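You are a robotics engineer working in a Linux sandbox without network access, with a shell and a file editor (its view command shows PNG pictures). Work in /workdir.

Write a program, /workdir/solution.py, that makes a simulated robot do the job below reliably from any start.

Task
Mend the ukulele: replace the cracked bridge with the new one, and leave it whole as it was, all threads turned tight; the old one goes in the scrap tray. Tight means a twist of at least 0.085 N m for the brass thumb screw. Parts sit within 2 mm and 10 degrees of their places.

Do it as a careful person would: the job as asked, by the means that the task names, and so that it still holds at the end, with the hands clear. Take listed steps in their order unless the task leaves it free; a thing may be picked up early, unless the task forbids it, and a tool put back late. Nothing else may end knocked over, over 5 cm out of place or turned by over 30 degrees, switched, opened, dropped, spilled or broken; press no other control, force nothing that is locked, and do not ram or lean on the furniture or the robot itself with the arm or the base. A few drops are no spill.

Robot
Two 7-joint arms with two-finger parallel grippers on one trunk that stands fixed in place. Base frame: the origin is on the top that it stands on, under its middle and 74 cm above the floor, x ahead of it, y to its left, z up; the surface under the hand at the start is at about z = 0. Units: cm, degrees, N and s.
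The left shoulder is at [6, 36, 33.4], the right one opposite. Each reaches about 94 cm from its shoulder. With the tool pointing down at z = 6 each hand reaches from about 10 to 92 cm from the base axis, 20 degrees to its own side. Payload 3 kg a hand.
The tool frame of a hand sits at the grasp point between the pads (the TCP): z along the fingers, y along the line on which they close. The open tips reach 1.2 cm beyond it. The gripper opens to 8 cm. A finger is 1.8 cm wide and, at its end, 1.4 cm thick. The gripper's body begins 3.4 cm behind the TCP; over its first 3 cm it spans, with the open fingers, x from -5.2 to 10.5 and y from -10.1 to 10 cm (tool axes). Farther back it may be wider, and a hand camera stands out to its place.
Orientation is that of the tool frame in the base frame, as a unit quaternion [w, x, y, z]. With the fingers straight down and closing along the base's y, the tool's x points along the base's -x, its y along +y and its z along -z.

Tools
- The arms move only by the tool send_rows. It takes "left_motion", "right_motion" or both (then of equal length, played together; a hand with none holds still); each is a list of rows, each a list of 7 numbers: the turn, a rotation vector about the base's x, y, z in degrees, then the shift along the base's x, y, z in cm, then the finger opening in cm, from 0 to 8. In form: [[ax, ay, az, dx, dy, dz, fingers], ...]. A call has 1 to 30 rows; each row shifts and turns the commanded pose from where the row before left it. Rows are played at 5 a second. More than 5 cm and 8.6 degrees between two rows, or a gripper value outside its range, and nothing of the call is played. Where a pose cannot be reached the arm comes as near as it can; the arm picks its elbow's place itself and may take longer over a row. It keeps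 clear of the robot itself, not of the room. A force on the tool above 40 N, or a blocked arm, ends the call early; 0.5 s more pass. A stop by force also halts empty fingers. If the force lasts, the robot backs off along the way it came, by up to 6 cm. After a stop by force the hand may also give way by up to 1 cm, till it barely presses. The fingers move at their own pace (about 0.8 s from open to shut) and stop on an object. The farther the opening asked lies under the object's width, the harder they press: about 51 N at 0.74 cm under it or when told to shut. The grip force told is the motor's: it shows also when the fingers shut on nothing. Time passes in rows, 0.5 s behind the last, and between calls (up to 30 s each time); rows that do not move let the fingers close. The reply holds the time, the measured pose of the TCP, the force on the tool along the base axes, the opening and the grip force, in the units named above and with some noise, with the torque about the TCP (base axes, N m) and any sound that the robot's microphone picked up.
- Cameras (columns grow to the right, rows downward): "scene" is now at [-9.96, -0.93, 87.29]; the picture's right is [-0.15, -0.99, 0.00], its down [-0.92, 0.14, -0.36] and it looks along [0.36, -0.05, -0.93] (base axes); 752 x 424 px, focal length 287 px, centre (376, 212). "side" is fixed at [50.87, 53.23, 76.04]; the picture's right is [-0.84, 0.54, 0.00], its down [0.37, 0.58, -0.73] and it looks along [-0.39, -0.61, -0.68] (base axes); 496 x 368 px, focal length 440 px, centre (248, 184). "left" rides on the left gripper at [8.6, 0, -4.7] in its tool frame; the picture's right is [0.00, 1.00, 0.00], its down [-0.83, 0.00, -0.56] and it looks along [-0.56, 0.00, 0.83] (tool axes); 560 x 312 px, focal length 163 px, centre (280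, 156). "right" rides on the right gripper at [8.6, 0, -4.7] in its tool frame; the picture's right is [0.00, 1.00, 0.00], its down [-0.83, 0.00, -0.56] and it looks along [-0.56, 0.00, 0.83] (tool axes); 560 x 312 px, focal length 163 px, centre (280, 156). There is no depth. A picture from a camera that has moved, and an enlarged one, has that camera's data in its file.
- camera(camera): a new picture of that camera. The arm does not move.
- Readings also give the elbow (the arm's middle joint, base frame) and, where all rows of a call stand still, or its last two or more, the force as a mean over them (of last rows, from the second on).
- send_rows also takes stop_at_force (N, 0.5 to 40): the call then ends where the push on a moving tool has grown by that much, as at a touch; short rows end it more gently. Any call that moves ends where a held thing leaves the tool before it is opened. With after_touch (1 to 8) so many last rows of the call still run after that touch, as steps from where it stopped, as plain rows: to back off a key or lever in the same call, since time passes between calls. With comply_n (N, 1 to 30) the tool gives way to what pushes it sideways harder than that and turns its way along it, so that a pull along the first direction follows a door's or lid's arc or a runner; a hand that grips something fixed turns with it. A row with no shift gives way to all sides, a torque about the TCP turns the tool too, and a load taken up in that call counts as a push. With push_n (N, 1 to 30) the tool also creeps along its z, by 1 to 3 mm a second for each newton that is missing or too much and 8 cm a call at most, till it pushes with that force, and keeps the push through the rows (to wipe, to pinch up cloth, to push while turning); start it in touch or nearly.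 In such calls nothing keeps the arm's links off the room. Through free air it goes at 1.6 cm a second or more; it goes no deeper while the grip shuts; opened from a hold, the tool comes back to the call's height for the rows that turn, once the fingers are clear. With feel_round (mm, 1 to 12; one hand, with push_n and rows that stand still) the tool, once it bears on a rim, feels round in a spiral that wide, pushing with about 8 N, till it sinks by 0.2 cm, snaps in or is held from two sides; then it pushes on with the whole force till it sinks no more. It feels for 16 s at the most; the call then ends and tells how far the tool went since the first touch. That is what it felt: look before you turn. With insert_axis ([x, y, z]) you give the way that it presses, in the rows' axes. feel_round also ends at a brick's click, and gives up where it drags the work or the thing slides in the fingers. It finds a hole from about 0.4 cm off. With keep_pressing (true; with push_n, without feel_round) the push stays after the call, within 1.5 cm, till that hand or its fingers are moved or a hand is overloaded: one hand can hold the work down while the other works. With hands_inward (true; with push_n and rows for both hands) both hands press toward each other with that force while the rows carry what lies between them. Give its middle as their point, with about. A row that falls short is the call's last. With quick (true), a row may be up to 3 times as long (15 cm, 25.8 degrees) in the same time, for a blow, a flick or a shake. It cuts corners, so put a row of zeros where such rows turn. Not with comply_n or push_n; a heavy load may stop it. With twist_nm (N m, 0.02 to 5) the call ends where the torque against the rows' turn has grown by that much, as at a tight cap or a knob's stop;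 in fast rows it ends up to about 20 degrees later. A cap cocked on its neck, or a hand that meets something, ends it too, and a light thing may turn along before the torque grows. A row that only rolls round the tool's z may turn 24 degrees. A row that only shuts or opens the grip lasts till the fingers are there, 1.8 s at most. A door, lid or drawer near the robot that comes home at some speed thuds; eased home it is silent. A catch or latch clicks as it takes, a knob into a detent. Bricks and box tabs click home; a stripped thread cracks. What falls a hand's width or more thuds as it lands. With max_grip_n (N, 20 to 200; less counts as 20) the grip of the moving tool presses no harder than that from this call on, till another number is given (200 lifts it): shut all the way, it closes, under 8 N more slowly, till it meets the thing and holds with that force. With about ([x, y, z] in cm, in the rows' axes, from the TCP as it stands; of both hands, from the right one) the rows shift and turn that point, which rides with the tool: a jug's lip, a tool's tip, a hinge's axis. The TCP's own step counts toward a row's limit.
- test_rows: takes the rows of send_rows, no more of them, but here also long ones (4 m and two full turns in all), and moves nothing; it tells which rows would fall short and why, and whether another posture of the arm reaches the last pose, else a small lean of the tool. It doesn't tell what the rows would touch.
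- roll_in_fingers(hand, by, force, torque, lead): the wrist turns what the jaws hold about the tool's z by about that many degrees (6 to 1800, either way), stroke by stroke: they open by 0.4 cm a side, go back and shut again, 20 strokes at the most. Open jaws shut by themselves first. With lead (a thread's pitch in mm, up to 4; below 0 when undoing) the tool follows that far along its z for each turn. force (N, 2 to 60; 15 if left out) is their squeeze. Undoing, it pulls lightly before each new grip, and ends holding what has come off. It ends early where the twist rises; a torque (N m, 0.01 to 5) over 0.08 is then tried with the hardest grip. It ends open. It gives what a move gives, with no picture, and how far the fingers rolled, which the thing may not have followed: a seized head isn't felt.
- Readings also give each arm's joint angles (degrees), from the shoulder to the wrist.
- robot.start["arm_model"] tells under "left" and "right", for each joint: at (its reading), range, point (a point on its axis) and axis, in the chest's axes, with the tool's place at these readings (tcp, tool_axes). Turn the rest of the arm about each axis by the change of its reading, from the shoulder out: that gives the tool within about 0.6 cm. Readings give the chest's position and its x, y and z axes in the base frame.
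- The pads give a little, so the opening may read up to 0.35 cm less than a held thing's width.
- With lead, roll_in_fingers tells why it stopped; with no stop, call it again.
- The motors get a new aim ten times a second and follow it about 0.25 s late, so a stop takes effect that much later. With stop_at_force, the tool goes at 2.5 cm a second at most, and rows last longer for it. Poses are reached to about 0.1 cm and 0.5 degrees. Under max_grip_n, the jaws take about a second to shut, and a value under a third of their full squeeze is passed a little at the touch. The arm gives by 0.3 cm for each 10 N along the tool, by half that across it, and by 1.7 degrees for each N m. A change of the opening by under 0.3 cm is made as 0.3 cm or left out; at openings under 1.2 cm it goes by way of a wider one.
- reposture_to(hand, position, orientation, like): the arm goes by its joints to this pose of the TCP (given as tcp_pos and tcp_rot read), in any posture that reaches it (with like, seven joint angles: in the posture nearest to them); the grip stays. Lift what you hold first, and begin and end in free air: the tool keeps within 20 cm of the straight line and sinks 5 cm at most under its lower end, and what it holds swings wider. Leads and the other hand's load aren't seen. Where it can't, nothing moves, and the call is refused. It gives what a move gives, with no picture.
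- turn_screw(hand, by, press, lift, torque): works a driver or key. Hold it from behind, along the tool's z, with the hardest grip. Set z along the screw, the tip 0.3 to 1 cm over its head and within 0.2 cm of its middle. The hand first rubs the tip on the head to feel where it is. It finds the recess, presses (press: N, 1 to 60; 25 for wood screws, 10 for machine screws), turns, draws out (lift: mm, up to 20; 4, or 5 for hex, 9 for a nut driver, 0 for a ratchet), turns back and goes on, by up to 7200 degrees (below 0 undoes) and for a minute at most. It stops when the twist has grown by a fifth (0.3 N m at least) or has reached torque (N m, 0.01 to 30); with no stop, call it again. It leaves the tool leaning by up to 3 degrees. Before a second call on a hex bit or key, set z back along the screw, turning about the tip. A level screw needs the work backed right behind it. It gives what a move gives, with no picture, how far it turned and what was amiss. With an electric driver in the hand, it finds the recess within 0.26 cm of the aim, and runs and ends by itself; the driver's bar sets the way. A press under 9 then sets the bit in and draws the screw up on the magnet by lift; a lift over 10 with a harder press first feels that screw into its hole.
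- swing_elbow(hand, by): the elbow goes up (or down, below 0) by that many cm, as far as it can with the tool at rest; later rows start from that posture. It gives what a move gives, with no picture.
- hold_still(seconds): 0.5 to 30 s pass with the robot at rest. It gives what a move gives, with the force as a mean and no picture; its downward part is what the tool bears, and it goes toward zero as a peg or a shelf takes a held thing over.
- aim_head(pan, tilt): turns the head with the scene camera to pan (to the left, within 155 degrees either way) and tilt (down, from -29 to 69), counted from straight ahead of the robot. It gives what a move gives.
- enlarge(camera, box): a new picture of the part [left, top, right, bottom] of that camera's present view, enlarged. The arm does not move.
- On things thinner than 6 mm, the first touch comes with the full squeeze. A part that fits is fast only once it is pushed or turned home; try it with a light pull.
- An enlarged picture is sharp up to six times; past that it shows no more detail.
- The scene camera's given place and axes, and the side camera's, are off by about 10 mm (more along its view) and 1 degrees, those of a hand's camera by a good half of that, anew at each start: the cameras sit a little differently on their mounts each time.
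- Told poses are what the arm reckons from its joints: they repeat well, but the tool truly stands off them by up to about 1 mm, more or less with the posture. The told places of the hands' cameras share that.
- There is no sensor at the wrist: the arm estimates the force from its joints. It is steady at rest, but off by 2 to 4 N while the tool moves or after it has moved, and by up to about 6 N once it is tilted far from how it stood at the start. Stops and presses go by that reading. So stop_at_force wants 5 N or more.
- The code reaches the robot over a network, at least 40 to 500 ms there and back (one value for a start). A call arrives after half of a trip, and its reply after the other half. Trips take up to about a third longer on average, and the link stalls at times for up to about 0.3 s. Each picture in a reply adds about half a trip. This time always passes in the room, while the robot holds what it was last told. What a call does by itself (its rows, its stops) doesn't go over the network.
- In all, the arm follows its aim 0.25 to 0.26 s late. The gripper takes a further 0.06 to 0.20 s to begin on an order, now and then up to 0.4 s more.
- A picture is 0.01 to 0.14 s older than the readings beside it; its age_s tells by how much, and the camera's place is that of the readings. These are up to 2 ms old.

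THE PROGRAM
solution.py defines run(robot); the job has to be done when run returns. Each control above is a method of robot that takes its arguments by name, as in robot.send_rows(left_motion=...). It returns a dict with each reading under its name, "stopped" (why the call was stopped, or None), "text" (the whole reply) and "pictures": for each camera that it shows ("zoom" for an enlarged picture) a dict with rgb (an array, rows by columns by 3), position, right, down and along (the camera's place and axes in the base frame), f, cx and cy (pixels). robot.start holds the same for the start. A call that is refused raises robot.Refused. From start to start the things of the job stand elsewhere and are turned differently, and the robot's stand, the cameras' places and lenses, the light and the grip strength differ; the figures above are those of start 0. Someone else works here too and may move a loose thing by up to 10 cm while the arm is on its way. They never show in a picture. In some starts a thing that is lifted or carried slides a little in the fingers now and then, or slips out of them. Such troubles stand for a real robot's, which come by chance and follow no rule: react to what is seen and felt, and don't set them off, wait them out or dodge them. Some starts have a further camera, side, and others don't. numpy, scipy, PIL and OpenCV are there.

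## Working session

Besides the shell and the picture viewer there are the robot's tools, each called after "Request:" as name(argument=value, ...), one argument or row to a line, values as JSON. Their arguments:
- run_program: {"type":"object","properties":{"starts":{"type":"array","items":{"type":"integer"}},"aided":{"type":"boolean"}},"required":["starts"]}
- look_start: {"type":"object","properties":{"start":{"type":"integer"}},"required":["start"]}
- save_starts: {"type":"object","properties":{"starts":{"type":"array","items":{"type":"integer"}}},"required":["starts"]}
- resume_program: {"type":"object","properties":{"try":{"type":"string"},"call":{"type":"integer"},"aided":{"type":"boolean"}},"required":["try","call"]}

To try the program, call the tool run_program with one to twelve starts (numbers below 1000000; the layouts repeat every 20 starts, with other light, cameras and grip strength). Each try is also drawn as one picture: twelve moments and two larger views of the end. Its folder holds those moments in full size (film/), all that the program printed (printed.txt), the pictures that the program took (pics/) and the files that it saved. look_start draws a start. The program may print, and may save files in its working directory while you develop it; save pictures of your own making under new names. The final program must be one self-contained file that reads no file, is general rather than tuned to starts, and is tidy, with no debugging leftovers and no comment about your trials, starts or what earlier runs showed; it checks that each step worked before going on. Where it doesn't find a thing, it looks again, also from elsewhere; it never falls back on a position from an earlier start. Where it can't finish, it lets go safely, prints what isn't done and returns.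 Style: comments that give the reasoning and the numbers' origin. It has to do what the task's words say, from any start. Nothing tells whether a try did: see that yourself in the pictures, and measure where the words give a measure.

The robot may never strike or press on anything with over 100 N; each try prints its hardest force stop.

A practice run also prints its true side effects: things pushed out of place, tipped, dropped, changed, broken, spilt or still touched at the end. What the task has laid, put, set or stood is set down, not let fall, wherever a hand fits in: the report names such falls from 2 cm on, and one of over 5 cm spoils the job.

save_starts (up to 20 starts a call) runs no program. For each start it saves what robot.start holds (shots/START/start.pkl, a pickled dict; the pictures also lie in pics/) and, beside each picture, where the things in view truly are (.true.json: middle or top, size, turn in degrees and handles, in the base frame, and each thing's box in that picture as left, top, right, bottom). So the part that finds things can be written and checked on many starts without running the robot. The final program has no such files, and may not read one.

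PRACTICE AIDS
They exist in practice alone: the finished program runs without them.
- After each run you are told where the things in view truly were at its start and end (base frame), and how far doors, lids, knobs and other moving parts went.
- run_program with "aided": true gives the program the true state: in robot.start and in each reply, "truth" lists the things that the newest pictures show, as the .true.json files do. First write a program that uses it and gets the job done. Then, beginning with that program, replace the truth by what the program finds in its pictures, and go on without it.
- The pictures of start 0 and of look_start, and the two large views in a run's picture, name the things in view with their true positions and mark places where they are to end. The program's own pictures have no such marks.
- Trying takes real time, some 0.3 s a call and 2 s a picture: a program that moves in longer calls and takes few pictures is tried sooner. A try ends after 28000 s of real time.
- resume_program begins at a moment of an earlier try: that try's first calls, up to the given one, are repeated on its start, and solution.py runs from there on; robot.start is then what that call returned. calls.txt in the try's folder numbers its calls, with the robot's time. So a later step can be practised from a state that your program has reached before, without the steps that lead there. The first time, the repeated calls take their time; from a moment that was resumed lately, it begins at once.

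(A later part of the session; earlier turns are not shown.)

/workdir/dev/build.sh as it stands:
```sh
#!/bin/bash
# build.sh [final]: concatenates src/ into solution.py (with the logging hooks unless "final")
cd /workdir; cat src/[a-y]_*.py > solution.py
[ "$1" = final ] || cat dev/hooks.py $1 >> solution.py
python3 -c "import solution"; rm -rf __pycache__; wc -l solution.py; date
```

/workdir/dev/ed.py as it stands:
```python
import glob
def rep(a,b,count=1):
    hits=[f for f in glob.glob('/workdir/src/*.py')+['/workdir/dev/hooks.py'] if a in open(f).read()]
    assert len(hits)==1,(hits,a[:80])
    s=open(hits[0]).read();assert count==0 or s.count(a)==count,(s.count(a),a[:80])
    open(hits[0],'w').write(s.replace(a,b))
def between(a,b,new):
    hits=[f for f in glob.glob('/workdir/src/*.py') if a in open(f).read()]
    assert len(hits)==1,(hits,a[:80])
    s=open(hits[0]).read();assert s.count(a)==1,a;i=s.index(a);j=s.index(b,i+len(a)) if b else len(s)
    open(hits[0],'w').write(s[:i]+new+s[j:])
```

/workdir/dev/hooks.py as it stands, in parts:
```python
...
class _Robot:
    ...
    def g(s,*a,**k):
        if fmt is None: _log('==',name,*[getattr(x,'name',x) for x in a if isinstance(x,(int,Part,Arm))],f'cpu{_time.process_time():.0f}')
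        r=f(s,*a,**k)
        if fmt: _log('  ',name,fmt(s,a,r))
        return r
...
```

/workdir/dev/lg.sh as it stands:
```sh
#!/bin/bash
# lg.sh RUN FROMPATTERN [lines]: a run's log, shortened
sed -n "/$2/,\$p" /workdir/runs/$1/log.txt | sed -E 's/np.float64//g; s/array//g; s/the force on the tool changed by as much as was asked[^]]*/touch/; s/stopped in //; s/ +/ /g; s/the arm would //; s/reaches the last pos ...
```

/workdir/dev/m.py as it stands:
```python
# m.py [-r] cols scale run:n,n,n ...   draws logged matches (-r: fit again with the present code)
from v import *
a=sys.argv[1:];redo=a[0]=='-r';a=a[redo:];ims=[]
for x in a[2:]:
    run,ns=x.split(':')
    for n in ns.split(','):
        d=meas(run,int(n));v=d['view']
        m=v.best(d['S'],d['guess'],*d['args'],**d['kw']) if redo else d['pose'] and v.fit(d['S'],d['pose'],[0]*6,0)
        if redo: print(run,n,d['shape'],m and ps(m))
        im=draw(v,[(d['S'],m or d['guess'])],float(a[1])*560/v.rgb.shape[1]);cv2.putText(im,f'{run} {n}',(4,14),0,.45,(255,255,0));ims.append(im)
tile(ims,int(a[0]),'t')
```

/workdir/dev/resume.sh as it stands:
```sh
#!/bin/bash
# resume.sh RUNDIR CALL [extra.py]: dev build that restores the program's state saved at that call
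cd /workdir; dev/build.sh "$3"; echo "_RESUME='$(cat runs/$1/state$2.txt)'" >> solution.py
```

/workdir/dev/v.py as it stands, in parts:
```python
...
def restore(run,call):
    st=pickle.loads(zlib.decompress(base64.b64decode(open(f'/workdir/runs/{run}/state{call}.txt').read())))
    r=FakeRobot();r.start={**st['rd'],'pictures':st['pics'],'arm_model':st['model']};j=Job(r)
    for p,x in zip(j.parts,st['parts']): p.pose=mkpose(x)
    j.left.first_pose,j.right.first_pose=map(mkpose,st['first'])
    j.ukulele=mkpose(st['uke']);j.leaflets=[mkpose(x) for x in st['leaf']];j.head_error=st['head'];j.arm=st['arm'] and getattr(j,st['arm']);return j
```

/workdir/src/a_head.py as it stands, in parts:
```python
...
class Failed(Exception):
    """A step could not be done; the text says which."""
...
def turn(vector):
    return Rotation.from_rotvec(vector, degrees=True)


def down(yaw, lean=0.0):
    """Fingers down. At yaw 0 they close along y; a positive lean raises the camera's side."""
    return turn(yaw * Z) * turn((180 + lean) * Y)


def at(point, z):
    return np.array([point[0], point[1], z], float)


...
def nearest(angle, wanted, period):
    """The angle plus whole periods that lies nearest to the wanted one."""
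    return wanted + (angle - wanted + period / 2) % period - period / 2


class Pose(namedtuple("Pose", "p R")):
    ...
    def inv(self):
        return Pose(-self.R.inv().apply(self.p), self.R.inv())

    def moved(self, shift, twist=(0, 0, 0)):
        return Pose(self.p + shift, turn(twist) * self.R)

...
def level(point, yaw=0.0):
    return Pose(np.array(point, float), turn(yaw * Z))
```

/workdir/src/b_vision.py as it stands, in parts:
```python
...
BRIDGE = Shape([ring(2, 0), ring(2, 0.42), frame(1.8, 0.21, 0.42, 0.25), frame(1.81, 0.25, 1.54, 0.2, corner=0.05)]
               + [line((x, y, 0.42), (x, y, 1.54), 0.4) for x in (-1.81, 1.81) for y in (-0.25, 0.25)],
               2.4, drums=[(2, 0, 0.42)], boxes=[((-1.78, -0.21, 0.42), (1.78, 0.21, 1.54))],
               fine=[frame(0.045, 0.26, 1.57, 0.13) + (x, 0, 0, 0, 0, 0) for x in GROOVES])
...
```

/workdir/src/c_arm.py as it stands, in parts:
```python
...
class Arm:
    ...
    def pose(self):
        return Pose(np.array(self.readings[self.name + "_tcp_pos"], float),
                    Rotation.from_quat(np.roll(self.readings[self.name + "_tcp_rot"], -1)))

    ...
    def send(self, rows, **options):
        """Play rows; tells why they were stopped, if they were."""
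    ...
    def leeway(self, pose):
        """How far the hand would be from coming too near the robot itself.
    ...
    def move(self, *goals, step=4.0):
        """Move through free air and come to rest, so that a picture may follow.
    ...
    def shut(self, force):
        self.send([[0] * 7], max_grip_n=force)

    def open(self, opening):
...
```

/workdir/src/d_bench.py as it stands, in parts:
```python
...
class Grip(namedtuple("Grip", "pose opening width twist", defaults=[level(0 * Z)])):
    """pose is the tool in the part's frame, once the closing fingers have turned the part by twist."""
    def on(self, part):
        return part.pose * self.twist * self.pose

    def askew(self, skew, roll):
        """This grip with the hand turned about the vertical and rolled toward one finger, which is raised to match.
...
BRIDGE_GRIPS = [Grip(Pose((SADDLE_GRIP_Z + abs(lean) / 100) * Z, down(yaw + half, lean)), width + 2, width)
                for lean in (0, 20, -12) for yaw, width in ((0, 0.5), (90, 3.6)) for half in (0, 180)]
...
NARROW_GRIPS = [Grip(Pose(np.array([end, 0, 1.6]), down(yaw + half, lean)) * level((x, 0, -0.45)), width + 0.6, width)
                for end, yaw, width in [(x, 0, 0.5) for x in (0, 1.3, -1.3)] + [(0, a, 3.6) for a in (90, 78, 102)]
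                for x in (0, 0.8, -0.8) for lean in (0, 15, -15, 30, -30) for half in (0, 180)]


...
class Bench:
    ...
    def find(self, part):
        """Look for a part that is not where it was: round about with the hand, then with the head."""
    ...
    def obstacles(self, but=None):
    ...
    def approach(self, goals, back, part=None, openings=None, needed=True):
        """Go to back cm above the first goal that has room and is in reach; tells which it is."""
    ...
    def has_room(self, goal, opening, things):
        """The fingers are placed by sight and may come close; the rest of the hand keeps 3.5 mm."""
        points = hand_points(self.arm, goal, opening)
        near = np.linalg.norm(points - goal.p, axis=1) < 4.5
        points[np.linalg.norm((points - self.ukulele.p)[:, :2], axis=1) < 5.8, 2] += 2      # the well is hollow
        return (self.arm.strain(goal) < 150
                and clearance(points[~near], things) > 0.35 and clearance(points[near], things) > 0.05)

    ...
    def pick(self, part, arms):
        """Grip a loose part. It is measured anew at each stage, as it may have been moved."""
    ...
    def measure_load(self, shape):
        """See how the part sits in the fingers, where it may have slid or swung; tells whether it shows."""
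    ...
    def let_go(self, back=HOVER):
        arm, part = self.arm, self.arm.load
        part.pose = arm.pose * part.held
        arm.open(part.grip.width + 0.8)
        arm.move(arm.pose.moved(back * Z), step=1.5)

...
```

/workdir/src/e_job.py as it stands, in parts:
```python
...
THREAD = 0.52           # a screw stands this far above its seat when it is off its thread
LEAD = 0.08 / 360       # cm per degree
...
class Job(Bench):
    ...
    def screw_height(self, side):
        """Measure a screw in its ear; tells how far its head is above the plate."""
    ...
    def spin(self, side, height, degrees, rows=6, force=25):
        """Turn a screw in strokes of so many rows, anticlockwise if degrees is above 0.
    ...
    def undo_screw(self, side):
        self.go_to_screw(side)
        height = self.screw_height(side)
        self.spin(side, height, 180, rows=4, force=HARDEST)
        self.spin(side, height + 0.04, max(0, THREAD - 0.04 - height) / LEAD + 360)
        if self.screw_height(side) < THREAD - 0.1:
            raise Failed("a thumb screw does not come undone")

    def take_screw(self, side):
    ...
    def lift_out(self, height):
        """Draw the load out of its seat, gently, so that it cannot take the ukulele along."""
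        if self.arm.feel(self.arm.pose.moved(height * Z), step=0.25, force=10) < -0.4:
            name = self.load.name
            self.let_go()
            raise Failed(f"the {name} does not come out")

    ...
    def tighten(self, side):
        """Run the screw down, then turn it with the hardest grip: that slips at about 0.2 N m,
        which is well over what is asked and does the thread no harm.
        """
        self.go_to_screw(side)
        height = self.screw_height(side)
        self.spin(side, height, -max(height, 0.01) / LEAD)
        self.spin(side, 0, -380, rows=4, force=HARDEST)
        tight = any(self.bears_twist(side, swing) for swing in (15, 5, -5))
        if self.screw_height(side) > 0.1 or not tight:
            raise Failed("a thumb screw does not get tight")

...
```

```bash
cd /workdir && grep -n "40 N\|above\|XXXX" runs/045_start203/log.txt | head; n=$(grep -n "limit\|40" runs/045_start203/log.txt | grep "!" | grep -v "as was asked" | head -1 | cut -d: -f1); echo $n; grep -n "!" runs/045_start203/log.txt | grep -v "as was asked" | cut -c1-220; dev/lg.sh 045_start206 "STEP tighten the tail" 30; dev/lg.sh 045_start209 "STEP undo the neck" 14
```

```text
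133:500#189   ! send_rows ['stopped in row 1 (left hand): the force on the tool passed its limit at 40 N (the readings are from after the '] [21.97, 2.98, 6.8] [-0.9, 0.5, 1.4] 0.49
133
133:500#189   ! send_rows ['stopped in row 1 (left hand): the force on the tool passed its limit at 40 N (the readings are from after the '] [21.97, 2.98, 6.8] [-0.9, 0.5, 1.4] 0.49
147:548#208   ! REFUSED reposture_to it found no way there; nothing moved
221:858#339   ! send_rows ['stopped in row 2 (right hand): the torque grew by the amount asked; the commanded pose is now the measured one'] [22.0, 10.07, 7.74] [-1.6, -0.7, 0.8] 1.22
230:918#358   ! send_rows ['stopped in row 3 (right hand): the torque grew by the amount asked; the commanded pose is now the measured one'] [21.92, -4.5, 7.71] [1.7, 0.2, 0.3] 1.25
824#321 #### STEP tighten the tail screw
827#323 approach (0, 'right', ([22.08, 5.08, 9.97]), ([20., -0., -0., -0.]), [37, 11, 29, 148, -14, 23, 59])
829#325 m103_HEAD r 0.8 lev [22.13 5.16 6.48] y-0.0 t0.0 s0.84
829#325 screw_height 0.181
879#336 shut (([22.19, 5.12, 7.71]), 1.26, 37.3)
882#338 bears_twist False
884#340 shut (([22.15, 5.12, 7.7 ]), 1.26, 36.9)
887#341 ! send_rows ['row 4 (right hand): the torque grew by the amount asked; the commanded pose is now the measured one'] [22.11, 5.15, 7.69] [-0.4, -1.6, 2.7] 1.26
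889#342 bears_twist False
892#344 shut (([22.12, 5.14, 7.72]), 1.26, 36.7)
895#346 bears_twist False
898#348 m104_HEAD r 0.8 lev [22.14 5.21 6.3 ] y-0.0 t0.0 s0.86
898#348 screw_height 0.004
898#348 XXXX Failed('a thumb screw does not get tight') ['tighten']
900#350 approach (0, 'right', ([22.17, 5.2 , 9.91]), ([20., -0., 0., -0.]), [39, 11, 27, 148, -13, 23, 58])
902#352 m105_HEAD r 0.8 lev [22.13 5.2 6.27] y-0.0 t0.0 s0.80
902#352 screw_height -0.027
937#361 shut (([22.17, 5.13, 7.75]), 1.22, 37.2)
938#362 ! send_rows ['row 2 (right hand): the torque grew by the amount asked; the commanded pose is now the measured one'] [22.16, 5.13, 7.74] [-1.1, -1.5, 2.4] 1.22
940#363 bears_twist True
943#365 m106_HEAD r 0.8 lev [22.17 5.21 6.3 ] y-0.0 t0.0 s0.82
943#365 screw_height 0.001
943#365 #### STEP tighten the neck screw
946#367 approach (0, 'right', ([21.9 , -9.37, 10.01]), ([20., -0., 0., -0.]), [37, -7, 26, 172, 12, 15, 31])
948#369 m107_HEAD r 0.8 lev [21.89 -9.39 6.49] y-0.0 t0.0 s0.83
948#369 screw_height 0.188
998#380 shut (([21.92, -9.43, 7.69]), 1.22, 37.0)
1000#381 ! send_rows ['row 2 (right hand): the torque grew by the amount asked; the commanded pose is now the measured one'] [21.92, -9.41, 7.68] [0.7, -0.3, 1.0] 1.26
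1002#382 bears_twist True
1005#384 m108_HEAD r 0.8 lev [21.93 -9.43 6.3 ] y-0.1 t0.0 s0.83
249#95 #### STEP undo the neck screw
253#97 approach (0, 'right', ([27.05, -9.34, 9.97]), ([20., -0., -0., -0.]), [61, -3, -10, 167, -2, 16, 33])
254#99 m056_HEAD r 0.8 lev [27. -9.29 6.24] y-0.0 t0.0 s0.79
254#99 screw_height -0.059
351#118 m057_HEAD r 0.8 lev [27.01 -9.26 6.71] y-0.0 t0.0 s0.79
351#118 screw_height 0.412
351#118 XXXX Failed('a thumb screw does not come undone') ['undo_screw']
353#120 approach (0, 'right', ([26.98, -9.29, 10.02]), ([20., -0., 0., 0.]), [34, -3, 19, 167, 4, 16, 28])
355#122 m058_HEAD r 0.8 lev [27. -9.3 6.72] y-0.0 t0.0 s0.81
355#122 screw_height 0.422
394#133 m059_HEAD r 0.8 lev [26.93 -9.26 6.73] y-0.0 t0.0 s0.79
394#133 screw_height 0.426
394#133 #### STEP put the neck screw in the stand
398#135 approach (0, 'right', ([26.94, -9.24, 13.08]), ([90., 0., 0., 0.]), [44, -10, 8, 167, 5, 23, -41])
```

```bash
cd /workdir && cat src/b_vision.py
```

```text
# ----------------------------------------------------------------------------------------- shapes
# An edge is an array of rows (point, direction).

def ring(r, z, x=0.0, y=0.0, n=40, arc=(0, 360)):
    a = np.radians(arc[0] + (np.arange(n) + 0.5) / n * (arc[1] - arc[0]))
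    return np.c_[x + r * np.cos(a), y + r * np.sin(a), np.full(n, z), -np.sin(a), np.cos(a), 0 * a]


def line(a, b, spacing):
    a, b = np.array(a, float), np.array(b, float)
    length = np.linalg.norm(b - a)
    n = max(1, round(length / spacing))
    points = a + np.outer((np.arange(n) + 0.5) / n, b - a)
    return np.c_[points, np.tile((b - a) / length, (n, 1))]


def frame(hx, hy, z, spacing, corner=0.0):
    """A level rectangle, without its rounded corners."""
    return np.vstack([line((s * hx, corner - hy, z), (s * hx, hy - corner, z), spacing) for s in (1, -1)]
                     + [line((corner - hx, s * hy, z), (hx - corner, s * hy, z), spacing) for s in (1, -1)])


def grid(xs, ys, zs):
    return np.array(np.meshgrid(xs, ys, zs), float).reshape(3, -1).T


def in_box(points, low, high):
    return np.all((points > low) & (points < high), axis=-1)


class Shape:
    """A part's edges in its own frame, with the drums (r, z0, z1) and boxes that can hide them.

    Fine edges lie under a millimetre apart and count in close-ups only.
    """

    def __init__(self, edges, radius, drums=(), boxes=(), fine=(), silhouette=False, tolerance=0.03):
        self.edges, self.fine, self.tolerance = np.vstack(edges), fine, tolerance
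        self.radius, self.drums, self.boxes = radius, drums, boxes
        # Where along a ray to look for matter. A silhouette's edges have none behind them either.
        self.probes = np.outer((1, -1) if silhouette else 1, np.geomspace(0.08, 8, 24)).ravel()

    def outline(self, view, pose):
        """The edges that the camera would see with the part at this pose."""
        eye = pose.inv().apply(view.eye)
        if eye[2] < 0.1 * np.linalg.norm(eye) and not self.drums:       # edge-on, a flat part matches any line
            return self.edges[:0]
        edges = [self.edges, *(self.fine if view.scale(pose.p) > 30 else ())]
        for r, z0, z1 in self.drums:
            if np.hypot(*eye[:2]) > 0.4 * abs(eye[2]):      # seen from above, a drum has no flanks
                for s in (1, -1):
                    a = np.arctan2(eye[1], eye[0]) + s * np.arccos(min(1, r / np.hypot(*eye[:2])))
                    foot = r * np.array([np.cos(a), np.sin(a)])
                    edges.append(line(at(foot, z0), at(foot, z1), 0.06 + 0.08 * r))
        edges = np.vstack(edges)
        rays = eye - edges[:, :3]
        rays /= np.linalg.norm(rays, axis=1, keepdims=True)
        way = edges[:, None, :3] + rays[:, None] * self.probes[:, None]
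        hidden = view.in_fingers(pose.apply(way))
        for r, z0, z1 in self.drums:
            hidden |= (np.hypot(way[..., 0], way[..., 1]) < r) & (way[..., 2] > z0) & (way[..., 2] < z1)
        for low, high in self.boxes:
            hidden |= in_box(way, low, high)
        return edges[~hidden.any(axis=1)]


class Toppled(Shape):
    """A screw on its side: origin on the ground under the middle of its head, shank along -x."""
    lie = Pose(0.7 * Z - 0.5 * X, turn(90 * Y))

    def outline(self, view, pose):
        edges = super().outline(view, pose * self.lie)
        return np.c_[self.lie.apply(edges[:, :3]), self.lie.apply(edges[:, 3:]) - self.lie.p]


# Heights above the bench.
DECK_Z, PLATE_Z, RING_Z, SEAT_Z, STAND_Z, BOARD_Z = 6.1, 6.3, 5.3, 5.0, 1.6, 0.5
TRAY_RIM_Z, TRAY_FLOOR_Z = 2.2, 0.4
PLATE_DEPTH = 0.8       # from the plate's top face to its foot
EAR = 7.3               # from the plate's middle to either screw
STAND_HOLE = 2.0        # from the stand's middle to either hole
SHANK = 1.1             # a screw's length under its head

# Cover plate: origin in the middle of its top face, ears along y, strap along x.
PLATE_HOLES = [(r * np.sin(a), s * r * np.cos(a)) for s in (1, -1)
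               for r, angles in ((5.2, np.arange(-60, 61, 15)), (4.0, np.arange(-45, 46, 22.5)))
               for a in np.radians(angles)]
PLATE_RIM = ([ring(6.8, 0, n=30, arc=(a - 78, a + 78)) for a in (0, 180)]
             + [ring(1.0, 0, y=s * EAR, n=6, arc=(0, s * 180)) for s in (1, -1)])
PLATE = Shape(PLATE_RIM + [ring(0.3, 0, x, y, n=8) for x, y in PLATE_HOLES], 8.3,
              boxes=[((-3.4, -1.1, 0), (3.4, 1.1, 1.4))])
DISC = Shape([ring(6.8, 0, n=60)], 6.8)      # the plate at any yaw
# The open ukulele: origin where the plate's would be. Well, thread holes and the bridge's ring.
WELL = Shape([ring(5.97, DECK_Z - PLATE_Z), ring(2.4, RING_Z - PLATE_Z), ring(2.06, RING_Z - PLATE_Z)]
             + [ring(0.25, DECK_Z - PLATE_Z, y=s * EAR, n=16) for s in (1, -1)], 7.6)
# One ear with the nearest of the plate's holes: origin in the screw's hole, y outward.
EAR_HOLE = Shape([ring(0.3, 0), ring(1.0, 0, n=20, arc=(0, 180))]
                 + [ring(0.3, 0, x, y - EAR, n=16) for x, y in PLATE_HOLES if y > 5], 2.5)
# Thumb screw: origin under the head. HEAD is what shows of it in a hole.
HEAD_EDGES, HEAD_DRUMS = [ring(0.6, 1.0), ring(0.7, 0.9), ring(0.7, 0)], [(0.7, 0, 0.9), (0.66, 0.9, 1.0)]
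HEAD = Shape(HEAD_EDGES, 1.2, HEAD_DRUMS)
SCREW = Shape(HEAD_EDGES + [ring(0.195, -1.025, n=24)], 1.2, HEAD_DRUMS + [(0.195, -1.0, 0)])
TOPPLED = Toppled([SCREW.edges], 1.7, SCREW.drums)
# Bridge: origin under the disc, saddle along x. The saddle's corners are rounded; its top has four grooves.
GROOVES = (-1.43, -0.48, 0.48, 1.43)
BRIDGE = Shape([ring(2, 0), ring(2, 0.42), frame(1.8, 0.21, 0.42, 0.25), frame(1.81, 0.25, 1.54, 0.2, corner=0.05)]
               + [line((x, y, 0.42), (x, y, 1.54), 0.4) for x in (-1.81, 1.81) for y in (-0.25, 0.25)],
               2.4, drums=[(2, 0, 0.42)], boxes=[((-1.78, -0.21, 0.42), (1.78, 0.21, 1.54))],
               fine=[frame(0.045, 0.26, 1.57, 0.13) + (x, 0, 0, 0, 0, 0) for x in GROOVES])
BRIDGE_DISC = Shape([ring(2, 0.42)], 2)       # the bridge at any yaw; its saddle alone would match the frets
# Screw stand and scrap tray: origin on the bench, long side along y.
STAND = Shape([frame(1.6, 3.5, STAND_Z, 0.4)]
              + [ring(0.29, STAND_Z, y=s * STAND_HOLE, n=12) for s in (1, -1)], 4)
HOLE = Shape([ring(0.29, 0)], 1)
TRAY = Shape([frame(3.83, 4.83, z, 0.4, corner=0.8) for z in (0, TRAY_RIM_Z)], 6.5,
             boxes=[((-3.83, -4.83, 0), (3.83, 4.83, TRAY_RIM_Z))], silhouette=True, tolerance=0.2)
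# A leaflet stands like a tent: origin in the middle of its front foot, x toward its back.
LEAFLET = Shape([line((0, -21, 0), (0, 21, 0), 1.2)]
                + [line((0, y, 0), (7.3, y, 20), 1.2) for y in (21, -21)], 25, tolerance=0.6)


# ----------------------------------------------------------------------------------------- seeing

Match = namedtuple("Match", "pose support points pixels normals")
# How far a fit may move a part in x, y, z and about them.
LYING, LEVEL, FREE = (1, 1, 0, 0, 0, 10), (1, 1, 2, 0, 0, 10), (1, 1, 1, 10, 10, 10)
FAINT = 0.07            # a step of 7 % in brightness counts as half an edge; grain and noise are less


def sample(image, pixels):
    pixels = np.asarray(pixels, np.float32) - 0.5
    return cv2.remap(image, pixels[..., 0], pixels[..., 1], cv2.INTER_LINEAR)


class View:
    """A picture with its camera; error corrects the told camera (shift and turn in its own axes)."""

    def __init__(self, picture, error, tool=None, opening=0.0):
        self.picture, self.tool, self.opening = picture, tool, opening
        told = np.array([picture[k] for k in ("right", "down", "along")], float).T
        self.eye = np.array(picture["position"], float) + told @ error[:3]
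        self.axes = told @ turn(error[3:]).as_matrix()
        self.f, self.centre = picture["f"], np.array([picture["cx"], picture["cy"]])
        self.rgb = np.asarray(picture["rgb"])
        self._edges = {}

    def project(self, points):
        d = (points - self.eye) @ self.axes
        return self.centre + self.f * d[..., :2] / np.maximum(d[..., 2:], 0.5)

    def lift(self, pixels, z):
        """Where the rays through these pixels meet the height z."""
        rays = (np.asarray(pixels) - self.centre) / self.f @ self.axes[:, :2].T + self.axes[:, 2]
        return self.eye + rays * (z - self.eye[2]) / rays[..., 2:]

    def scale(self, point):
        """Pixels per cm at this point."""
        return self.f / max((point - self.eye) @ self.axes[:, 2], 3)

    def shows(self, points, margin=2):
        return in_box(self.project(points), margin, np.array(self.rgb.shape[1::-1]) - margin)

    def redness(self):
        """The same view with only pure red showing; woods are yellowish and drop out."""
        r, g, b = np.moveaxis(self.rgb + 8.0, -1, 0)
        red = np.clip(((r - g) / (r + g) - (g - b) / (g + b) - 0.12) * 800, 0, 160).astype(np.uint8)
        view = copy.copy(self)
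        view.rgb, view._edges = np.dstack([red + 60] * 3), {}
        return view

    def brass_spots(self):
        """Pixels that are yellower than all round them, the yellowest first."""
        yellow = np.log(cv2.GaussianBlur(self.rgb + 8.0, (0, 0), 2)) @ (-1, 2, -1)
        around = np.ones((21, 21))      # about twice a screw's size
        yellow -= cv2.morphologyEx(yellow, cv2.MORPH_OPEN, around)
        peaks = (yellow == cv2.dilate(yellow, around)) & (yellow > 0.15)
        return np.argwhere(peaks)[np.argsort(-yellow[peaks]), ::-1]

    def colour(self, points):
        return np.median(sample(self.rgb, self.project(points)[None])[0], axis=0) + 1.0

    def in_fingers(self, points):
        if self.tool is None:
            return np.zeros(points.shape[:-1], bool)
        x, y, z = np.moveaxis(self.tool.inv().apply(points), -1, 0)
        out = np.abs(y) - self.opening / 2
        return (np.abs(x) < 1) & (z < 1.25) & (out > -0.03) & (out < 1.5 + 0.7 * np.maximum(0, -1 - z))

    def edges(self, blur):
        """Per pixel, from the colours' gradients g: gx^2 - gy^2, 2 gx gy, and the squared contrast
        that these are held against. That grows with the brightness, so shadows weaken no edge.
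        """
        if blur not in self._edges:
            image = cv2.GaussianBlur(self.rgb.astype(np.float32), (0, 0), blur)
            gy, gx = (2.5 * blur * g for g in np.gradient(image, axis=(0, 1)))    # reads a step's height
            xx, xy, yy = ((a * b).mean(axis=2) for a, b in ((gx, gx), (gx, gy), (gy, gy)))
            self._edges[blur] = np.dstack([xx - yy, 2 * xy, xx + yy + (FAINT * (image.mean(axis=2) + 15)) ** 2])
        return self._edges[blur]

    def trace(self, shape, pose):
        """A shape's visible edge points, their pixels and the edge's normals in the picture."""
        edges = shape.outline(self, pose)
        pixels = self.project(pose.apply(edges[:, :3]))
        along = self.project(pose.apply(edges[:, :3] + 0.01 * edges[:, 3:])) - pixels
        along /= np.linalg.norm(along, axis=1, keepdims=True) + 1e-12
        return edges[:, :3], pixels, along[:, ::-1] * (1, -1)

    def across(self, pixels, normals, blur):
        """Squared contrast across the normals less that along the edge, and what it is held against."""
        e = sample(self.edges(blur), pixels)
        nx, ny = normals.T
        return e[..., 0] * (nx * nx - ny * ny) + e[..., 1] * 2 * nx * ny, e[..., 2] + 0.01

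    def sweep(self, shape, guess, radius, step, twists, plane=(X, Y)):
        """Try a grid of poses; the best of each patch of the grid, the best of all first."""
        blur = max(1.0, round(step * self.scale(guess.p)) / 2)
        plane = np.array(plane)
        half = min(7, int(np.ceil(radius / step)))
        patch = np.mgrid[-half:half + 1, -half:half + 1].reshape(2, -1).T * step @ plane
        pitch = (2 * half + 1) * step
        n = int(radius / pitch + 0.5)
        found = []
        for shift in np.mgrid[-n:n + 1, -n:n + 1].reshape(2, -1).T * pitch @ plane:
            if np.linalg.norm(shift) > radius + pitch or not self.shows(guess.p + shift):
                continue
            for twist in twists:
                pose = guess.moved(shift, twist)
                points, _, normals = self.trace(shape, pose)
                if len(points) >= 12:
                    across, total = self.across(self.project(pose.apply(points) + patch[:, None]), normals, blur)
                    score = (across / total).sum(axis=1) / (len(points) + 10)
                    found.append((score.max(), pose.moved(patch[score.argmax()])))
        return [pose for _, pose in sorted(found, key=lambda f: -f[0])]

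    def fit(self, shape, guess, freedom, reach):
        """Pull a shape onto the edges within reach of it.

        freedom is how far the pose may be off in x, y, z and about them. The match's support is
        the share of the outline that ends up lying on an edge.
        """
        freedom, change = np.array(freedom, float), np.zeros(6)
        scale = self.scale(guess.p)
        close = max(1.2, shape.tolerance * scale)
        for width in np.geomspace(max(reach * scale, 2.5 * close), 2 * close, 5):
            pose = guess.moved(*np.split(change * freedom, 2))
            points, pixels, normals = self.trace(shape, pose)
            if len(points) < 12:
                return Match(pose, 0.0, points, pixels, normals)
            steps = np.linspace(-width, width, 41)
            across, total = self.across(pixels + steps[:, None, None] * normals, normals, 1.0)
            best = (across * np.exp(-3 * (steps[:, None] / width) ** 2)).argmax(axis=0)
            each = np.arange(len(points))
            weight = np.clip(across / total, 0, 1)[best, each] * self.shows(pose.apply(points), width + 2)
            for _ in range(8):      # the window favours near edges but must not shift them
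                best = np.clip(best, 1, 39)
                best = best + np.argmax([across[best + k, each] for k in (-1, 0, 1)], axis=0) - 1
            offset = steps[best]
            slope = np.stack([((self.project(pose.moved(d[:3], d[3:]).apply(points)) - pixels) * normals).sum(axis=1)
                              for d in np.diag(freedom * 1e-3)], axis=1) * 1e3
            miss = offset
            for _ in range(4):
                w = weight / (1 + (miss / (0.5 * width)) ** 2) ** 2
                move = np.linalg.solve(slope.T * w @ slope + np.eye(6), slope.T * w @ offset - change)
                miss = offset - slope @ move
            change += move
        good = (np.abs(miss) < close) & (weight > 0.35)
        return Match(guess.moved(*np.split(change * freedom, 2)), good.sum() / (len(good) + 5),
                     points[good], (pixels + offset[:, None] * normals)[good], normals[good])

    def best(self, shape, guess, radius, step, twists, freedom, plane=(X, Y), tries=4):
        """The best match near a guess. How much of it shows counts too: a few edges fit almost anywhere."""
        poses = self.sweep(shape, guess, radius, step, twists, plane)[:tries] + [guess]
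        matches = [self.fit(shape, pose, freedom, 1.5 * step) for pose in poses]
        return max(matches, key=lambda m: m.support * len(m.points))


def thread_offset(view, ear):
    """How far the thread lies off the middle of an ear's hole; the plate has 2 mm of play.

    Through the ear, the thread shows as a dark disc. This tries which disc explains the darkness best.
    """
    spots = grid(*[np.arange(-0.26, 0.27, 0.02)] * 2, 0)
    spots = spots[np.linalg.norm(spots, axis=1) < 0.26]
    pixels = view.project(ear + spots)
    darkness = -np.log(sample(view.rgb, pixels[None])[0].mean(axis=1) + 5)
    below, offsets = view.lift(pixels, DECK_Z) - at(ear, DECK_Z), 1.2 * spots
    inside = np.clip(np.minimum(0.25 - np.linalg.norm(below - offsets[:, None], axis=2),
                                0.3 - np.linalg.norm(below, axis=1)), -0.02, 0.02)
    inside -= inside.mean(axis=1, keepdims=True)
    return offsets[np.argmax(inside @ darkness / (np.linalg.norm(inside, axis=1) + 1e-6))]


def yaws(limit, step):
    return [a * Z for a in np.arange(-limit, limit + step / 2, step)]
```

```bash
cd /workdir && sed -n 122,140p runs/045_start203/log.txt | cut -c1-200; sed -n 184,192p runs/045_start203/calls.txt | cut -c1-400; for r in runs/04[05]_start*; do echo $(basename $r) $(grep screw_height $r/log.txt | awk '{print $3}'); done
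```

```text
462#170    line_up [-0.08 -0.    1.34]
467#171   ! send_rows ['stopped in row 17 (right hand): the force on the tool changed by as much as was asked; the commanded pose now '] [4.98, 18.52, 2.25] [-0.8, -1.3, 1.4] 2.13
467#171    set_down (np.float64(-0.01), '[ 4.95 18.57  0.79] y-65.0 t0.1')
470#174     m070_PLATE r 1.5 ly [ 4.92 18.56  0.8 ] y-64.9 t0.1 s0.98
470#174 #### STEP put the cracked bridge in the scrap tray
490#181    approach (0, 'left', array([21.87,  3.12, 13.99]), array([-180.,   -0.,    0.,   -0.]), [76, -8, -13, 163, -4, 25, -113])
490#182     m071_WELL r 0.8 ly [21.98  2.99  6.3 ] y-0.3 t0.0 s0.91
490#182 == pick cracked bridge cpu91
493#184    approach (0, 'left', array([22.  ,  2.97, 11.88]), array([-180.,   -0.,   -0.,   -0.]), [76, -4, -13, 162, -2, 21, -114])
493#185     m072_BRIDGE r 1.5 ly [21.96  2.98  5.  ] y0.2 t0.0 s0.74
496#187     m073_BRIDGE r 0.4 ly [21.96  3.01  5.  ] y-0.2 t0.0 s0.63
500#189   ! send_rows ['stopped in row 1 (left hand): the force on the tool passed its limit at 40 N (the readings are from after the '] [21.97, 2.98, 6.8] [-0.9, 0.5, 1.4] 0.49
500#189    shut (array([21.97,  2.98,  6.8 ]), 0.49, 0.4)
513#192    approach (1198, 'left', array([ 14.03, -20.38,  12.63]), array([-127.,  -10.,  -10.,    0.]), [95, 20, -12, 131, -13, 20, -31])
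513#193     m074_BRIDGE r 1.0 free [ 14.28 -20.73  10.88] y53.5 t13.7 s0.73
513#193    measure_load (array([-0.06, -0.  ,  1.81]), array([-0.24,  0.08, -0.23]))
513#194     m075_TRAY r 1.5 ly [ 14.15 -20.54   0.  ] y0.2 t0.0 s0.89
524#196    approach (853, 'left', array([ 13.  , -18.34,  12.54]), array([-147.,   -4.,   -6.,   -0.]), [87, 18, -4, 131, -9, 27, -55])
524#197     m076_BRIDGE r 1.0 free [ 13.12 -18.47  10.73] y33.7 t6.4 s0.78
184 492.6 s send_rows
185 492.8 s enlarge
186 495.9 s send_rows
187 496.1 s enlarge
188 498.9 s send_rows
189 500.4 s send_rows
190 502.1 s send_rows
191 509.8 s test_rows
192 513.3 s send_rows
040_start184 0.016 0.523 0.021 0.504
040_start185 0.034 0.522 -0.002 0.472 0.508 0.176 0.484 0.219 0.193 0.008 0.161 0.001
040_start186 0.019 0.474 0.018 0.483 0.472 0.184 0.469 0.162 0.164 0.001 0.168 -0.021
040_start187 0.026 0.516 0.007 0.505 0.507 0.2 0.473 0.19 0.197 0.032 0.177 0.019
040_start188 0.018 0.499 0.01 0.485 0.467 0.14 0.486 0.148 0.165 -0.021 0.159 -0.009
040_start189 0.007 0.512 0.024 0.488 0.49 0.173 0.5 0.212 0.21 0.012 0.205 0.0
040_start190 0.043 0.503 0.026 0.499 0.49 0.189 0.526 0.182 0.205 0.014 0.176 0.043
040_start191 0.042 0.536 0.053 0.507
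040_start192 0.003 0.503 0.028 0.509 0.466 0.184 0.499 0.215 0.189 0.006 0.183 -0.005
040_start193 0.013 0.548 0.037 0.505 0.501 0.175 0.507 0.205 0.2 0.029 0.189 0.002
040_start194 -0.012 0.504 0.025 0.475 0.507 0.186 0.499 0.189 0.19 0.013 0.149 0.001
040_start199 0.019 0.47 0.021 0.487 0.472 0.174 0.462 0.188 0.16 -0.01 0.173 -0.0 0.002
045_start200 0.066 0.53 0.068 0.536 0.494 0.299 0.536 0.214 0.204 0.062 0.203 0.036
045_start201 0.034 0.487 0.006 0.501 0.477 0.181 0.492 0.181 0.169 -0.005 0.143 0.04
045_start202 0.042 0.504 0.023 0.525 0.487 0.212 0.497 0.176 0.171 0.023 0.195 0.032
045_start203 -0.001 0.493 -0.014 0.496 0.488 0.215 0.474 0.184 0.207 -0.008 0.188 0.028
045_start204 0.027 0.517 0.025 0.504 0.488 0.188 0.502 0.178 0.174 0.024 0.143 0.007
045_start205 0.034 0.502 0.013 0.512 0.473 0.198 0.515 0.221 0.193 0.01 0.207 0.025
045_start206 0.031 0.53 0.011 0.498 0.493 0.19 0.498 0.176 0.181 0.004 -0.027 0.001 0.188 -0.004
045_start207 0.031 0.522 0.057 0.539 0.5 0.216 0.519 0.197 0.198 0.025 0.189 0.025
045_start208 -0.02 0.502 -0.039 0.471 0.491 0.172 0.491 0.171 0.201 0.014 0.165 -0.004
045_start209 -0.012 0.435 -0.059 0.412 0.422 0.426 0.443 0.107 0.46 0.17 0.155 -0.023 0.094 -0.053
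045_start210 0.029 0.517 0.026 0.504
045_start211 0.008 0.54 0.041 0.487 0.51 0.185 0.505 0.213 0.184 0.033 0.189 -0.002
```

```bash
cd /workdir; ls dev/x_*; grep -l -i "gutter" dev/*.py; cat > dev/t27.py <<'EOF'
from v import *
from multiprocessing import Pool
j=restore('045_start210',169);c=j.ukulele.p;j.arm=j.left
def gutter(phi,skew,r=4.1):
    return level(at(c,0),phi)*Pose(np.array([r,0,4.35+(4.1-r)*.42]),turn(22.8*Y))*level(0*Z,90+skew)
def cell(a):
    phi,r=a;out=''
    for skew in range(-90,90,10):
        p=j.old;p.pose=gutter(phi,skew,r);things=j.obstacles(but=p)
        out+=next((k for k,gs in dict(o=BRIDGE_GRIPS[:12],s=BRIDGE_GRIPS[12:],n=NARROW_GRIPS).items() if any(j.has_room(g.on(p),g.opening,things) and j.arm.leeway(g.on(p))>0 for g in gs)),'#')
    return out
if __name__=='__main__':
  with Pool(2) as P_:
    for phi in range(0,360,45): print(phi,*P_.map(cell,[(phi,r) for r in (4.1,3.6)]),sep='\t')
EOF
cd dev; time python3 t27.py
```

```text
dev/x_191.py
dev/x_grips.py
dev/x_grips2.py
dev/x_partdrop.py
dev/x_screwdrop.py
dev/x_tq.py
dev/x_tray.py
0	nnnnnn###n###nnnnn	ooosssnnnnnnnsssso
45	ossnnn##nnn##nnnso	ooosssnnnnnnnsssoo
90	onsnnn##nnn##nnnss	ooosssnnnnnnnsssoo
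135	oosnsn##nnn##nsnso	ooosssnnnnnnnsssoo
180	nnnnnn###n###nnnnn	oossssnnnnnnnsssso
225	onsnsn##nnn##nsnsn	ooosssnnnnnnnnssso
270	nnnnnn##nnn##nnnnn	oossssnnnnnnnsssso
315	onsnnn##nnn##nnnsn	oosssnnnnnnnnsssoo
real	0m37.275s
user	0m51.796s
sys	0m0.100s
```

```bash
cd /workdir && python3 dev/m.py 2 1.5 045_start210:91,87,71,72 && echo ok
```

```text
ok
```

View /workdir/pics/t.png

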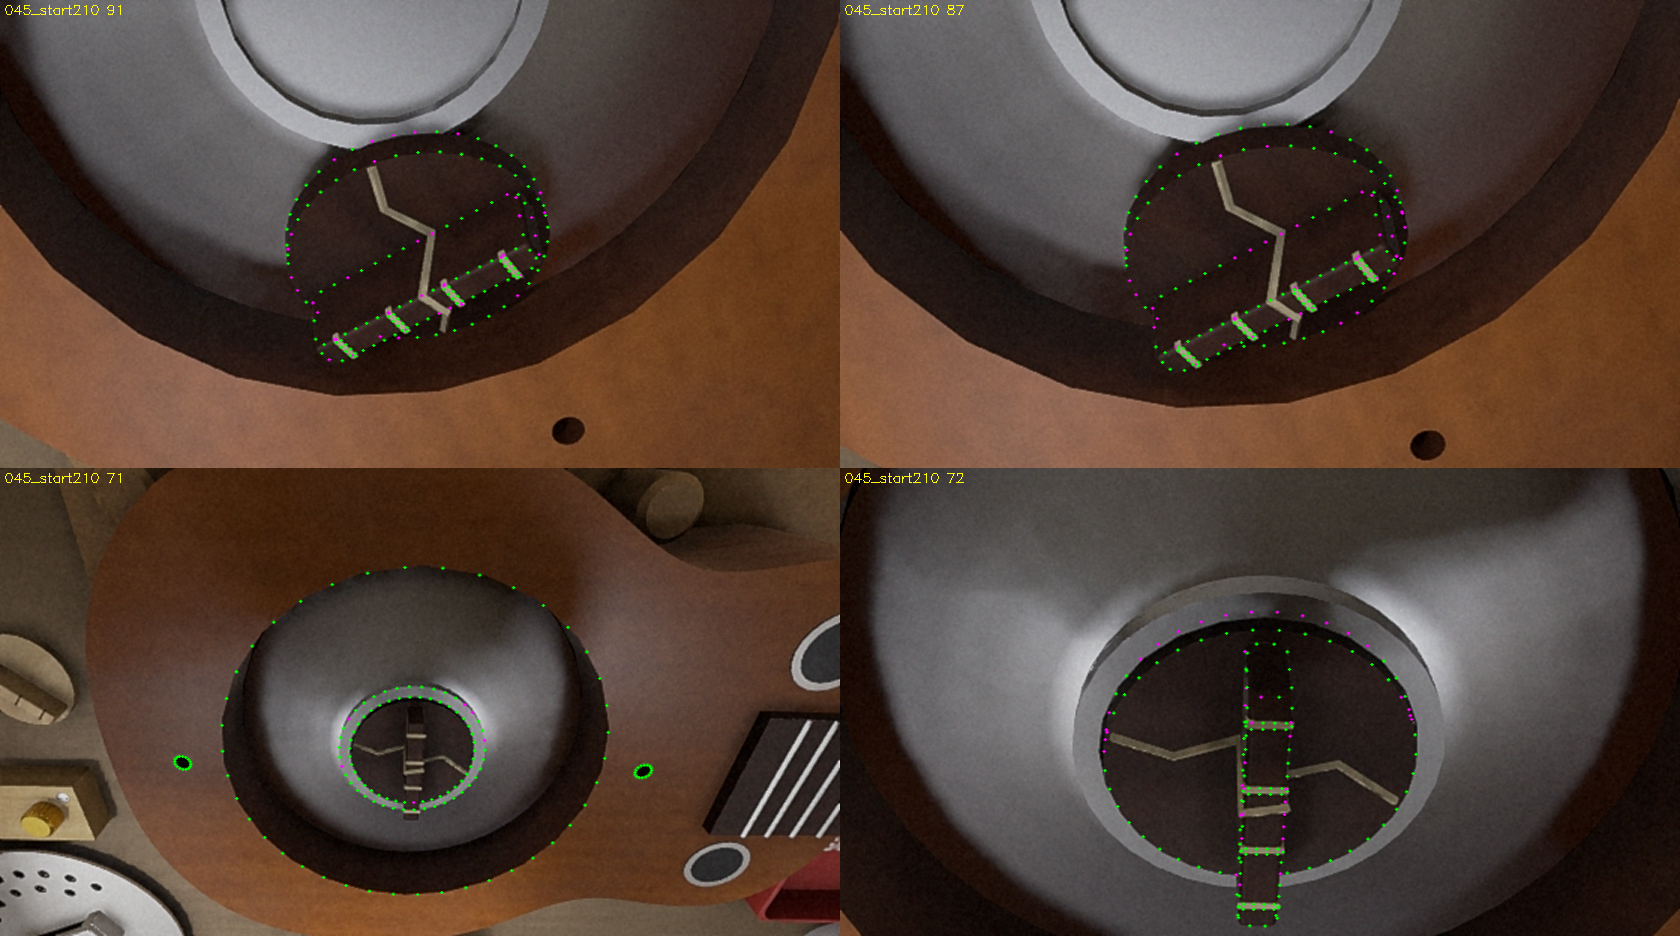

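```bash
cd /workdir/dev && cat > t28.py <<'EOF'
from t27 import *
def G(end,yaw,width,x,lean,half=0,extra=.6): return Grip(Pose(np.array([end,0,1.6]),down(yaw+half,lean))*level((x,0,-.45)),width+extra,width)
p=j.old
for phi in (270,):
  for skew in (0,10,15,20,25,30,35,40):
    p.pose=gutter(phi,skew);things=j.obstacles(but=p);ok=[]
    for end,yaw,width in [(e,a,.5) for e in (1.3,-1.3) for a in (0,20,-20,35,-35)]+[(0,a,3.6) for a in (90,78,102,66,114)]:
        for x in (0,.8,-.8):
            for lean in (0,15,-15,30,-30):
                if any(j.has_room((g:=G(end,yaw,width,x*s,lean*s,h)).on(p),g.opening,things) for s,h in ((1,0),(-1,180))): ok.append((end,yaw,x,lean))
    print(skew,ok)
EOF
python3 t28.py; cat x_partdrop.py
```

```text
0 [(0, 90, -0.8, 0), (0, 90, -0.8, -15)]
10 [(0, 78, -0.8, -15)]
15 [(0, 78, -0.8, -15)]
20 [(1.3, 35, -0.8, -15), (0, 66, -0.8, -15)]
25 [(1.3, 35, -0.8, 0), (1.3, 35, -0.8, 15), (1.3, 35, -0.8, -15), (0, 66, -0.8, 0), (0, 66, -0.8, -15)]
30 [(1.3, 20, -0.8, 0), (1.3, 20, -0.8, 15), (1.3, 20, -0.8, -15), (1.3, 35, -0.8, 0), (1.3, 35, -0.8, 15), (1.3, 35, -0.8, -15), (1.3, 35, -0.8, 30)]
35 [(1.3, 0, -0.8, 0), (1.3, 0, -0.8, 15), (1.3, 20, -0.8, 0), (1.3, 20, -0.8, 15), (1.3, 20, -0.8, -15), (1.3, 20, -0.8, 30), (1.3, 35, 0, 0), (1.3, 35, -0.8, 0), (1.3, 35, -0.8, 15), (1.3, 35, -0.8, -15), (1.3, 35, -0.8, 30)]
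40 [(1.3, 0, 0, 0), (1.3, 0, -0.8, 0), (1.3, 0, -0.8, 15), (1.3, 0, -0.8, 30), (1.3, 20, 0, 0), (1.3, 20, -0.8, 0), (1.3, 20, -0.8, 15), (1.3, 20, -0.8, -15), (1.3, 20, -0.8, 30), (1.3, 35, 0, 0), (1.3, 35, 0, 15), (1.3, 35, -0.8, 0), (1.3, 35, -0.8, 15), (1.3, 35, -0.8, -15), (1.3, 35, -0.8, 30)]
def _steps(j,f=Job.steps):
    out=f(j)[:12];_rd.seed(_os.urandom(8))
    for (n,_),fr in zip(out[8:12],([.2,.3,1],[.15,.2,.25,1,1],[.85,.92,.96,1],[.75,.85,.92,1])):
        if _rd.random()<.8: _D['plan'][n]=_rd.choice(fr)
    return out
Job.steps=_steps
```

```bash
cd /workdir/dev && cat > /tmp/e.py <<'EOF'
from ed import *
rep("""                for end, yaw, width in [(x, 0, 0.5) for x in (0, 1.3, -1.3)] + [(0, a, 3.6) for a in (90, 78, 102)]
                for x in (0, 0.8, -0.8) for lean in (0, 15, -15, 30, -30) for half in (0, 180)]
""","""                for end, yaw, width in ((0, 0, 0.5), (1.3, 0, 0.5), (-1.3, 0, 0.5), (0, 90, 3.6))
                for x in (0, 0.8, -0.8) for lean in (0, 15, -15, 30, -30) for half in (0, 180)]
# Against the wall of the well, they may only get at the last 6 mm of it, and askew.
NARROW_GRIPS += [Grip(Pose(np.array([end, 0, 1.6]), down(0, lean)) * level((-0.4 * end, 0, -0.45), half), 1.4, 0.5,
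                      level(end * X, skew) * level(-end * X))
                 for skew in (25, -25, 45, -45) for end in (1.5, -1.5) for lean in (0, 15, -15) for half in (0, 180)]
""")
rep("""        self.send([[0] * 7], max_grip_n=force)
""","""        if self.send([[0] * 7], max_grip_n=force):      # a jolt at the first touch halts the fingers
            self.send([[0] * 7])
""")
rep("""        self.spin(side, height + 0.04, max(0, THREAD - 0.04 - height) / LEAD + 360)
        if self.screw_height(side) < THREAD - 0.1:
            raise Failed("a thumb screw does not come undone")
""","""        for doubt in (0.1, 0.2):    # heights are seen to 1 mm, so a screw that looks a little low gets a second go
            self.spin(side, height + 0.04, max(0, THREAD - 0.04 - height) / LEAD + 360)
            height = self.screw_height(side)
            if height > THREAD - doubt:
                return
        raise Failed("a thumb screw does not come undone")
""")
rep("if self.screw_height(side) > 0.1 or not tight:","if self.screw_height(side) > 0.13 or not tight:")
EOF
PYTHONPATH=. python3 /tmp/e.py; sed -i 's/range(-90,90,10)/range(-45,46,5)/; s/for r in (4.1,3.6)/for r in (4.1,3.95)/; s/range(0,360,45)/range(0,360,90)/' t27.py; python3 t27.py
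cat > x_gutter.py <<'EOF'


def _xsteps(j):
    out=[];old=j.old
    def first():
        old.pose=old.lost_at=level((20.3,-6.2,11));j.arm=j.left
    def take():
        j.find(old);p=old.pose;d=p.p-j.ukulele.p
        print('at r',round(np.hypot(*d[:2]),2),'z',p.p[2].round(2),'tilt',round(p.tilt),'skew',round(nearest(p.yaw-np.degrees(np.arctan2(d[1],d[0]))-90,0,180)),end=' ')
        j.pick(old,[j.left]);g=old.grip;j.lift_out(.8);j.arm.move(j.arm.pose.moved(3*Z));h=old.held;ok=j.measure_load(BRIDGE)
        print('ok',g.pose.p.round(1),'twist',g.twist.R.as_rotvec(degrees=True).round(0),'lean',round(180-g.pose.tilt),g.width,'seen',ok,(old.held.p-h.p).round(2),(old.held.R*h.R.inv()).as_rotvec(degrees=True).round(0))
    def put(phi,skew):
        def step():
            place=level(at(j.ukulele.p,0),phi)*level((3.8,0,5.6),90+skew)
            j.approach([place*level(0*Z,a)*old.held.inv() for a in (0,180)]+[(place*level(0*Z,a)*old.held.inv()).moved(.6*Z) for a in (0,180)],0)
            j.let_go();old.lost_at=old.pose
        return step
    out+=[("put the cracked bridge in the scrap tray",first),("take",take)]
    for k,(phi,skew) in enumerate([(270,0),(260,10),(280,-17),(90,30),(250,-40),(100,-8),(240,60),(270,-24)]): out+=[(f"put {k}",put(phi,skew)),(f"take {k}",take)]
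    return out
Job.steps=_xsteps
EOF
cd ..; dev/resume.sh 045_start210 169 dev/x_gutter.py
```

```text
0	nnnnn####n####nnnnn	nnnnn####n####nnnnn
90	nnnnn###nnn###nnnnn	nnnnnn##nnnn#nnnnnn
180	nnnnn####n####nnnnn	nnnnn####n####nnnnn
270	nnnnn###nnn###nnnnn	nnnnnn##nnn##nnnnnn
1707 solution.py
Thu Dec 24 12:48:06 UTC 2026
```

Request:
resume_program(
  try="045_start210",
  call=190,
)

```text
start 210: the program ran to its end; ended at 569 s after 90 calls; force stops 0; side effects: none; picture: runs/046_start210/film.png
truly, at the start (base frame, cm): new bridge middle [22.2, 13.9, 0.8], turned -41.0 degrees; cover plate middle [22.0, -2.0, 6.6], turned -90.0 degrees; brass thumb screw middle [22.0, 5.3, 6.2], turned -90.0 degrees; brass thumb screw middle [22.0, -9.3, 6.2], turned -90.0 degrees; cracked bridge middle [22.0, -2.0, 5.8], turned -90.0 degrees; scrap tray top [14.0, -25.5, 0.4], turned 90.0 degrees; resonator leaflet middle [49.0, -3.4, 13.3], turned -101.0 degrees; polish bottle middle [27.5, -53.5, 4.1], turned -90.0 degrees; pickup leaflet middle [52.9, 50.0, 13.3], turned -90.0 degrees; black screw coil middle [32.5, 39.0, 0.6], turned -90.0 degrees; duster middle [43.9, -64.3, 2.5], its own corners [[45.1, -54.6, 0.1], [40.9, -63.3, 0.1], [43.8, -70.9, 0.1], [42.7, -60.4, 4.2]], 16% lying open
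truly, at the end (base frame, cm): new bridge middle [22.2, 13.9, 0.8], turned -41.0 degrees; cover plate middle [5.9, 17.6, 1.1], turned -155.0 degrees; brass thumb screw middle [16.1, 18.6, 1.6], turned 110.0 degrees; brass thumb screw middle [16.1, 14.5, 1.6], turned 108.0 degrees; cracked bridge middle [20.9, -6.4, 5.3], turned -87.0 degrees; scrap tray top [14.0, -25.5, 0.4], turned 90.0 degrees
at r 3.97 z 4.4 tilt 23 skew 23 Could not take: no hand can get at the cracked bridge
at r 4.22 z 4.35 tilt 23 skew 15 Could not take: no hand can get at the cracked bridge
at r 4.22 z 4.36 tilt 23 skew 15 Could not take: no hand can get at the cracked bridge
at r 4.22 z 4.36 tilt 23 skew 15 Could not take: no hand can get at the cracked bridge
Not done: take; put 0; take 0; put 1; take 1; put 2; take 2; put 3; take 3; put 4; take 4; put 5; take 5; put 6; take 6; put 7; take 7
```

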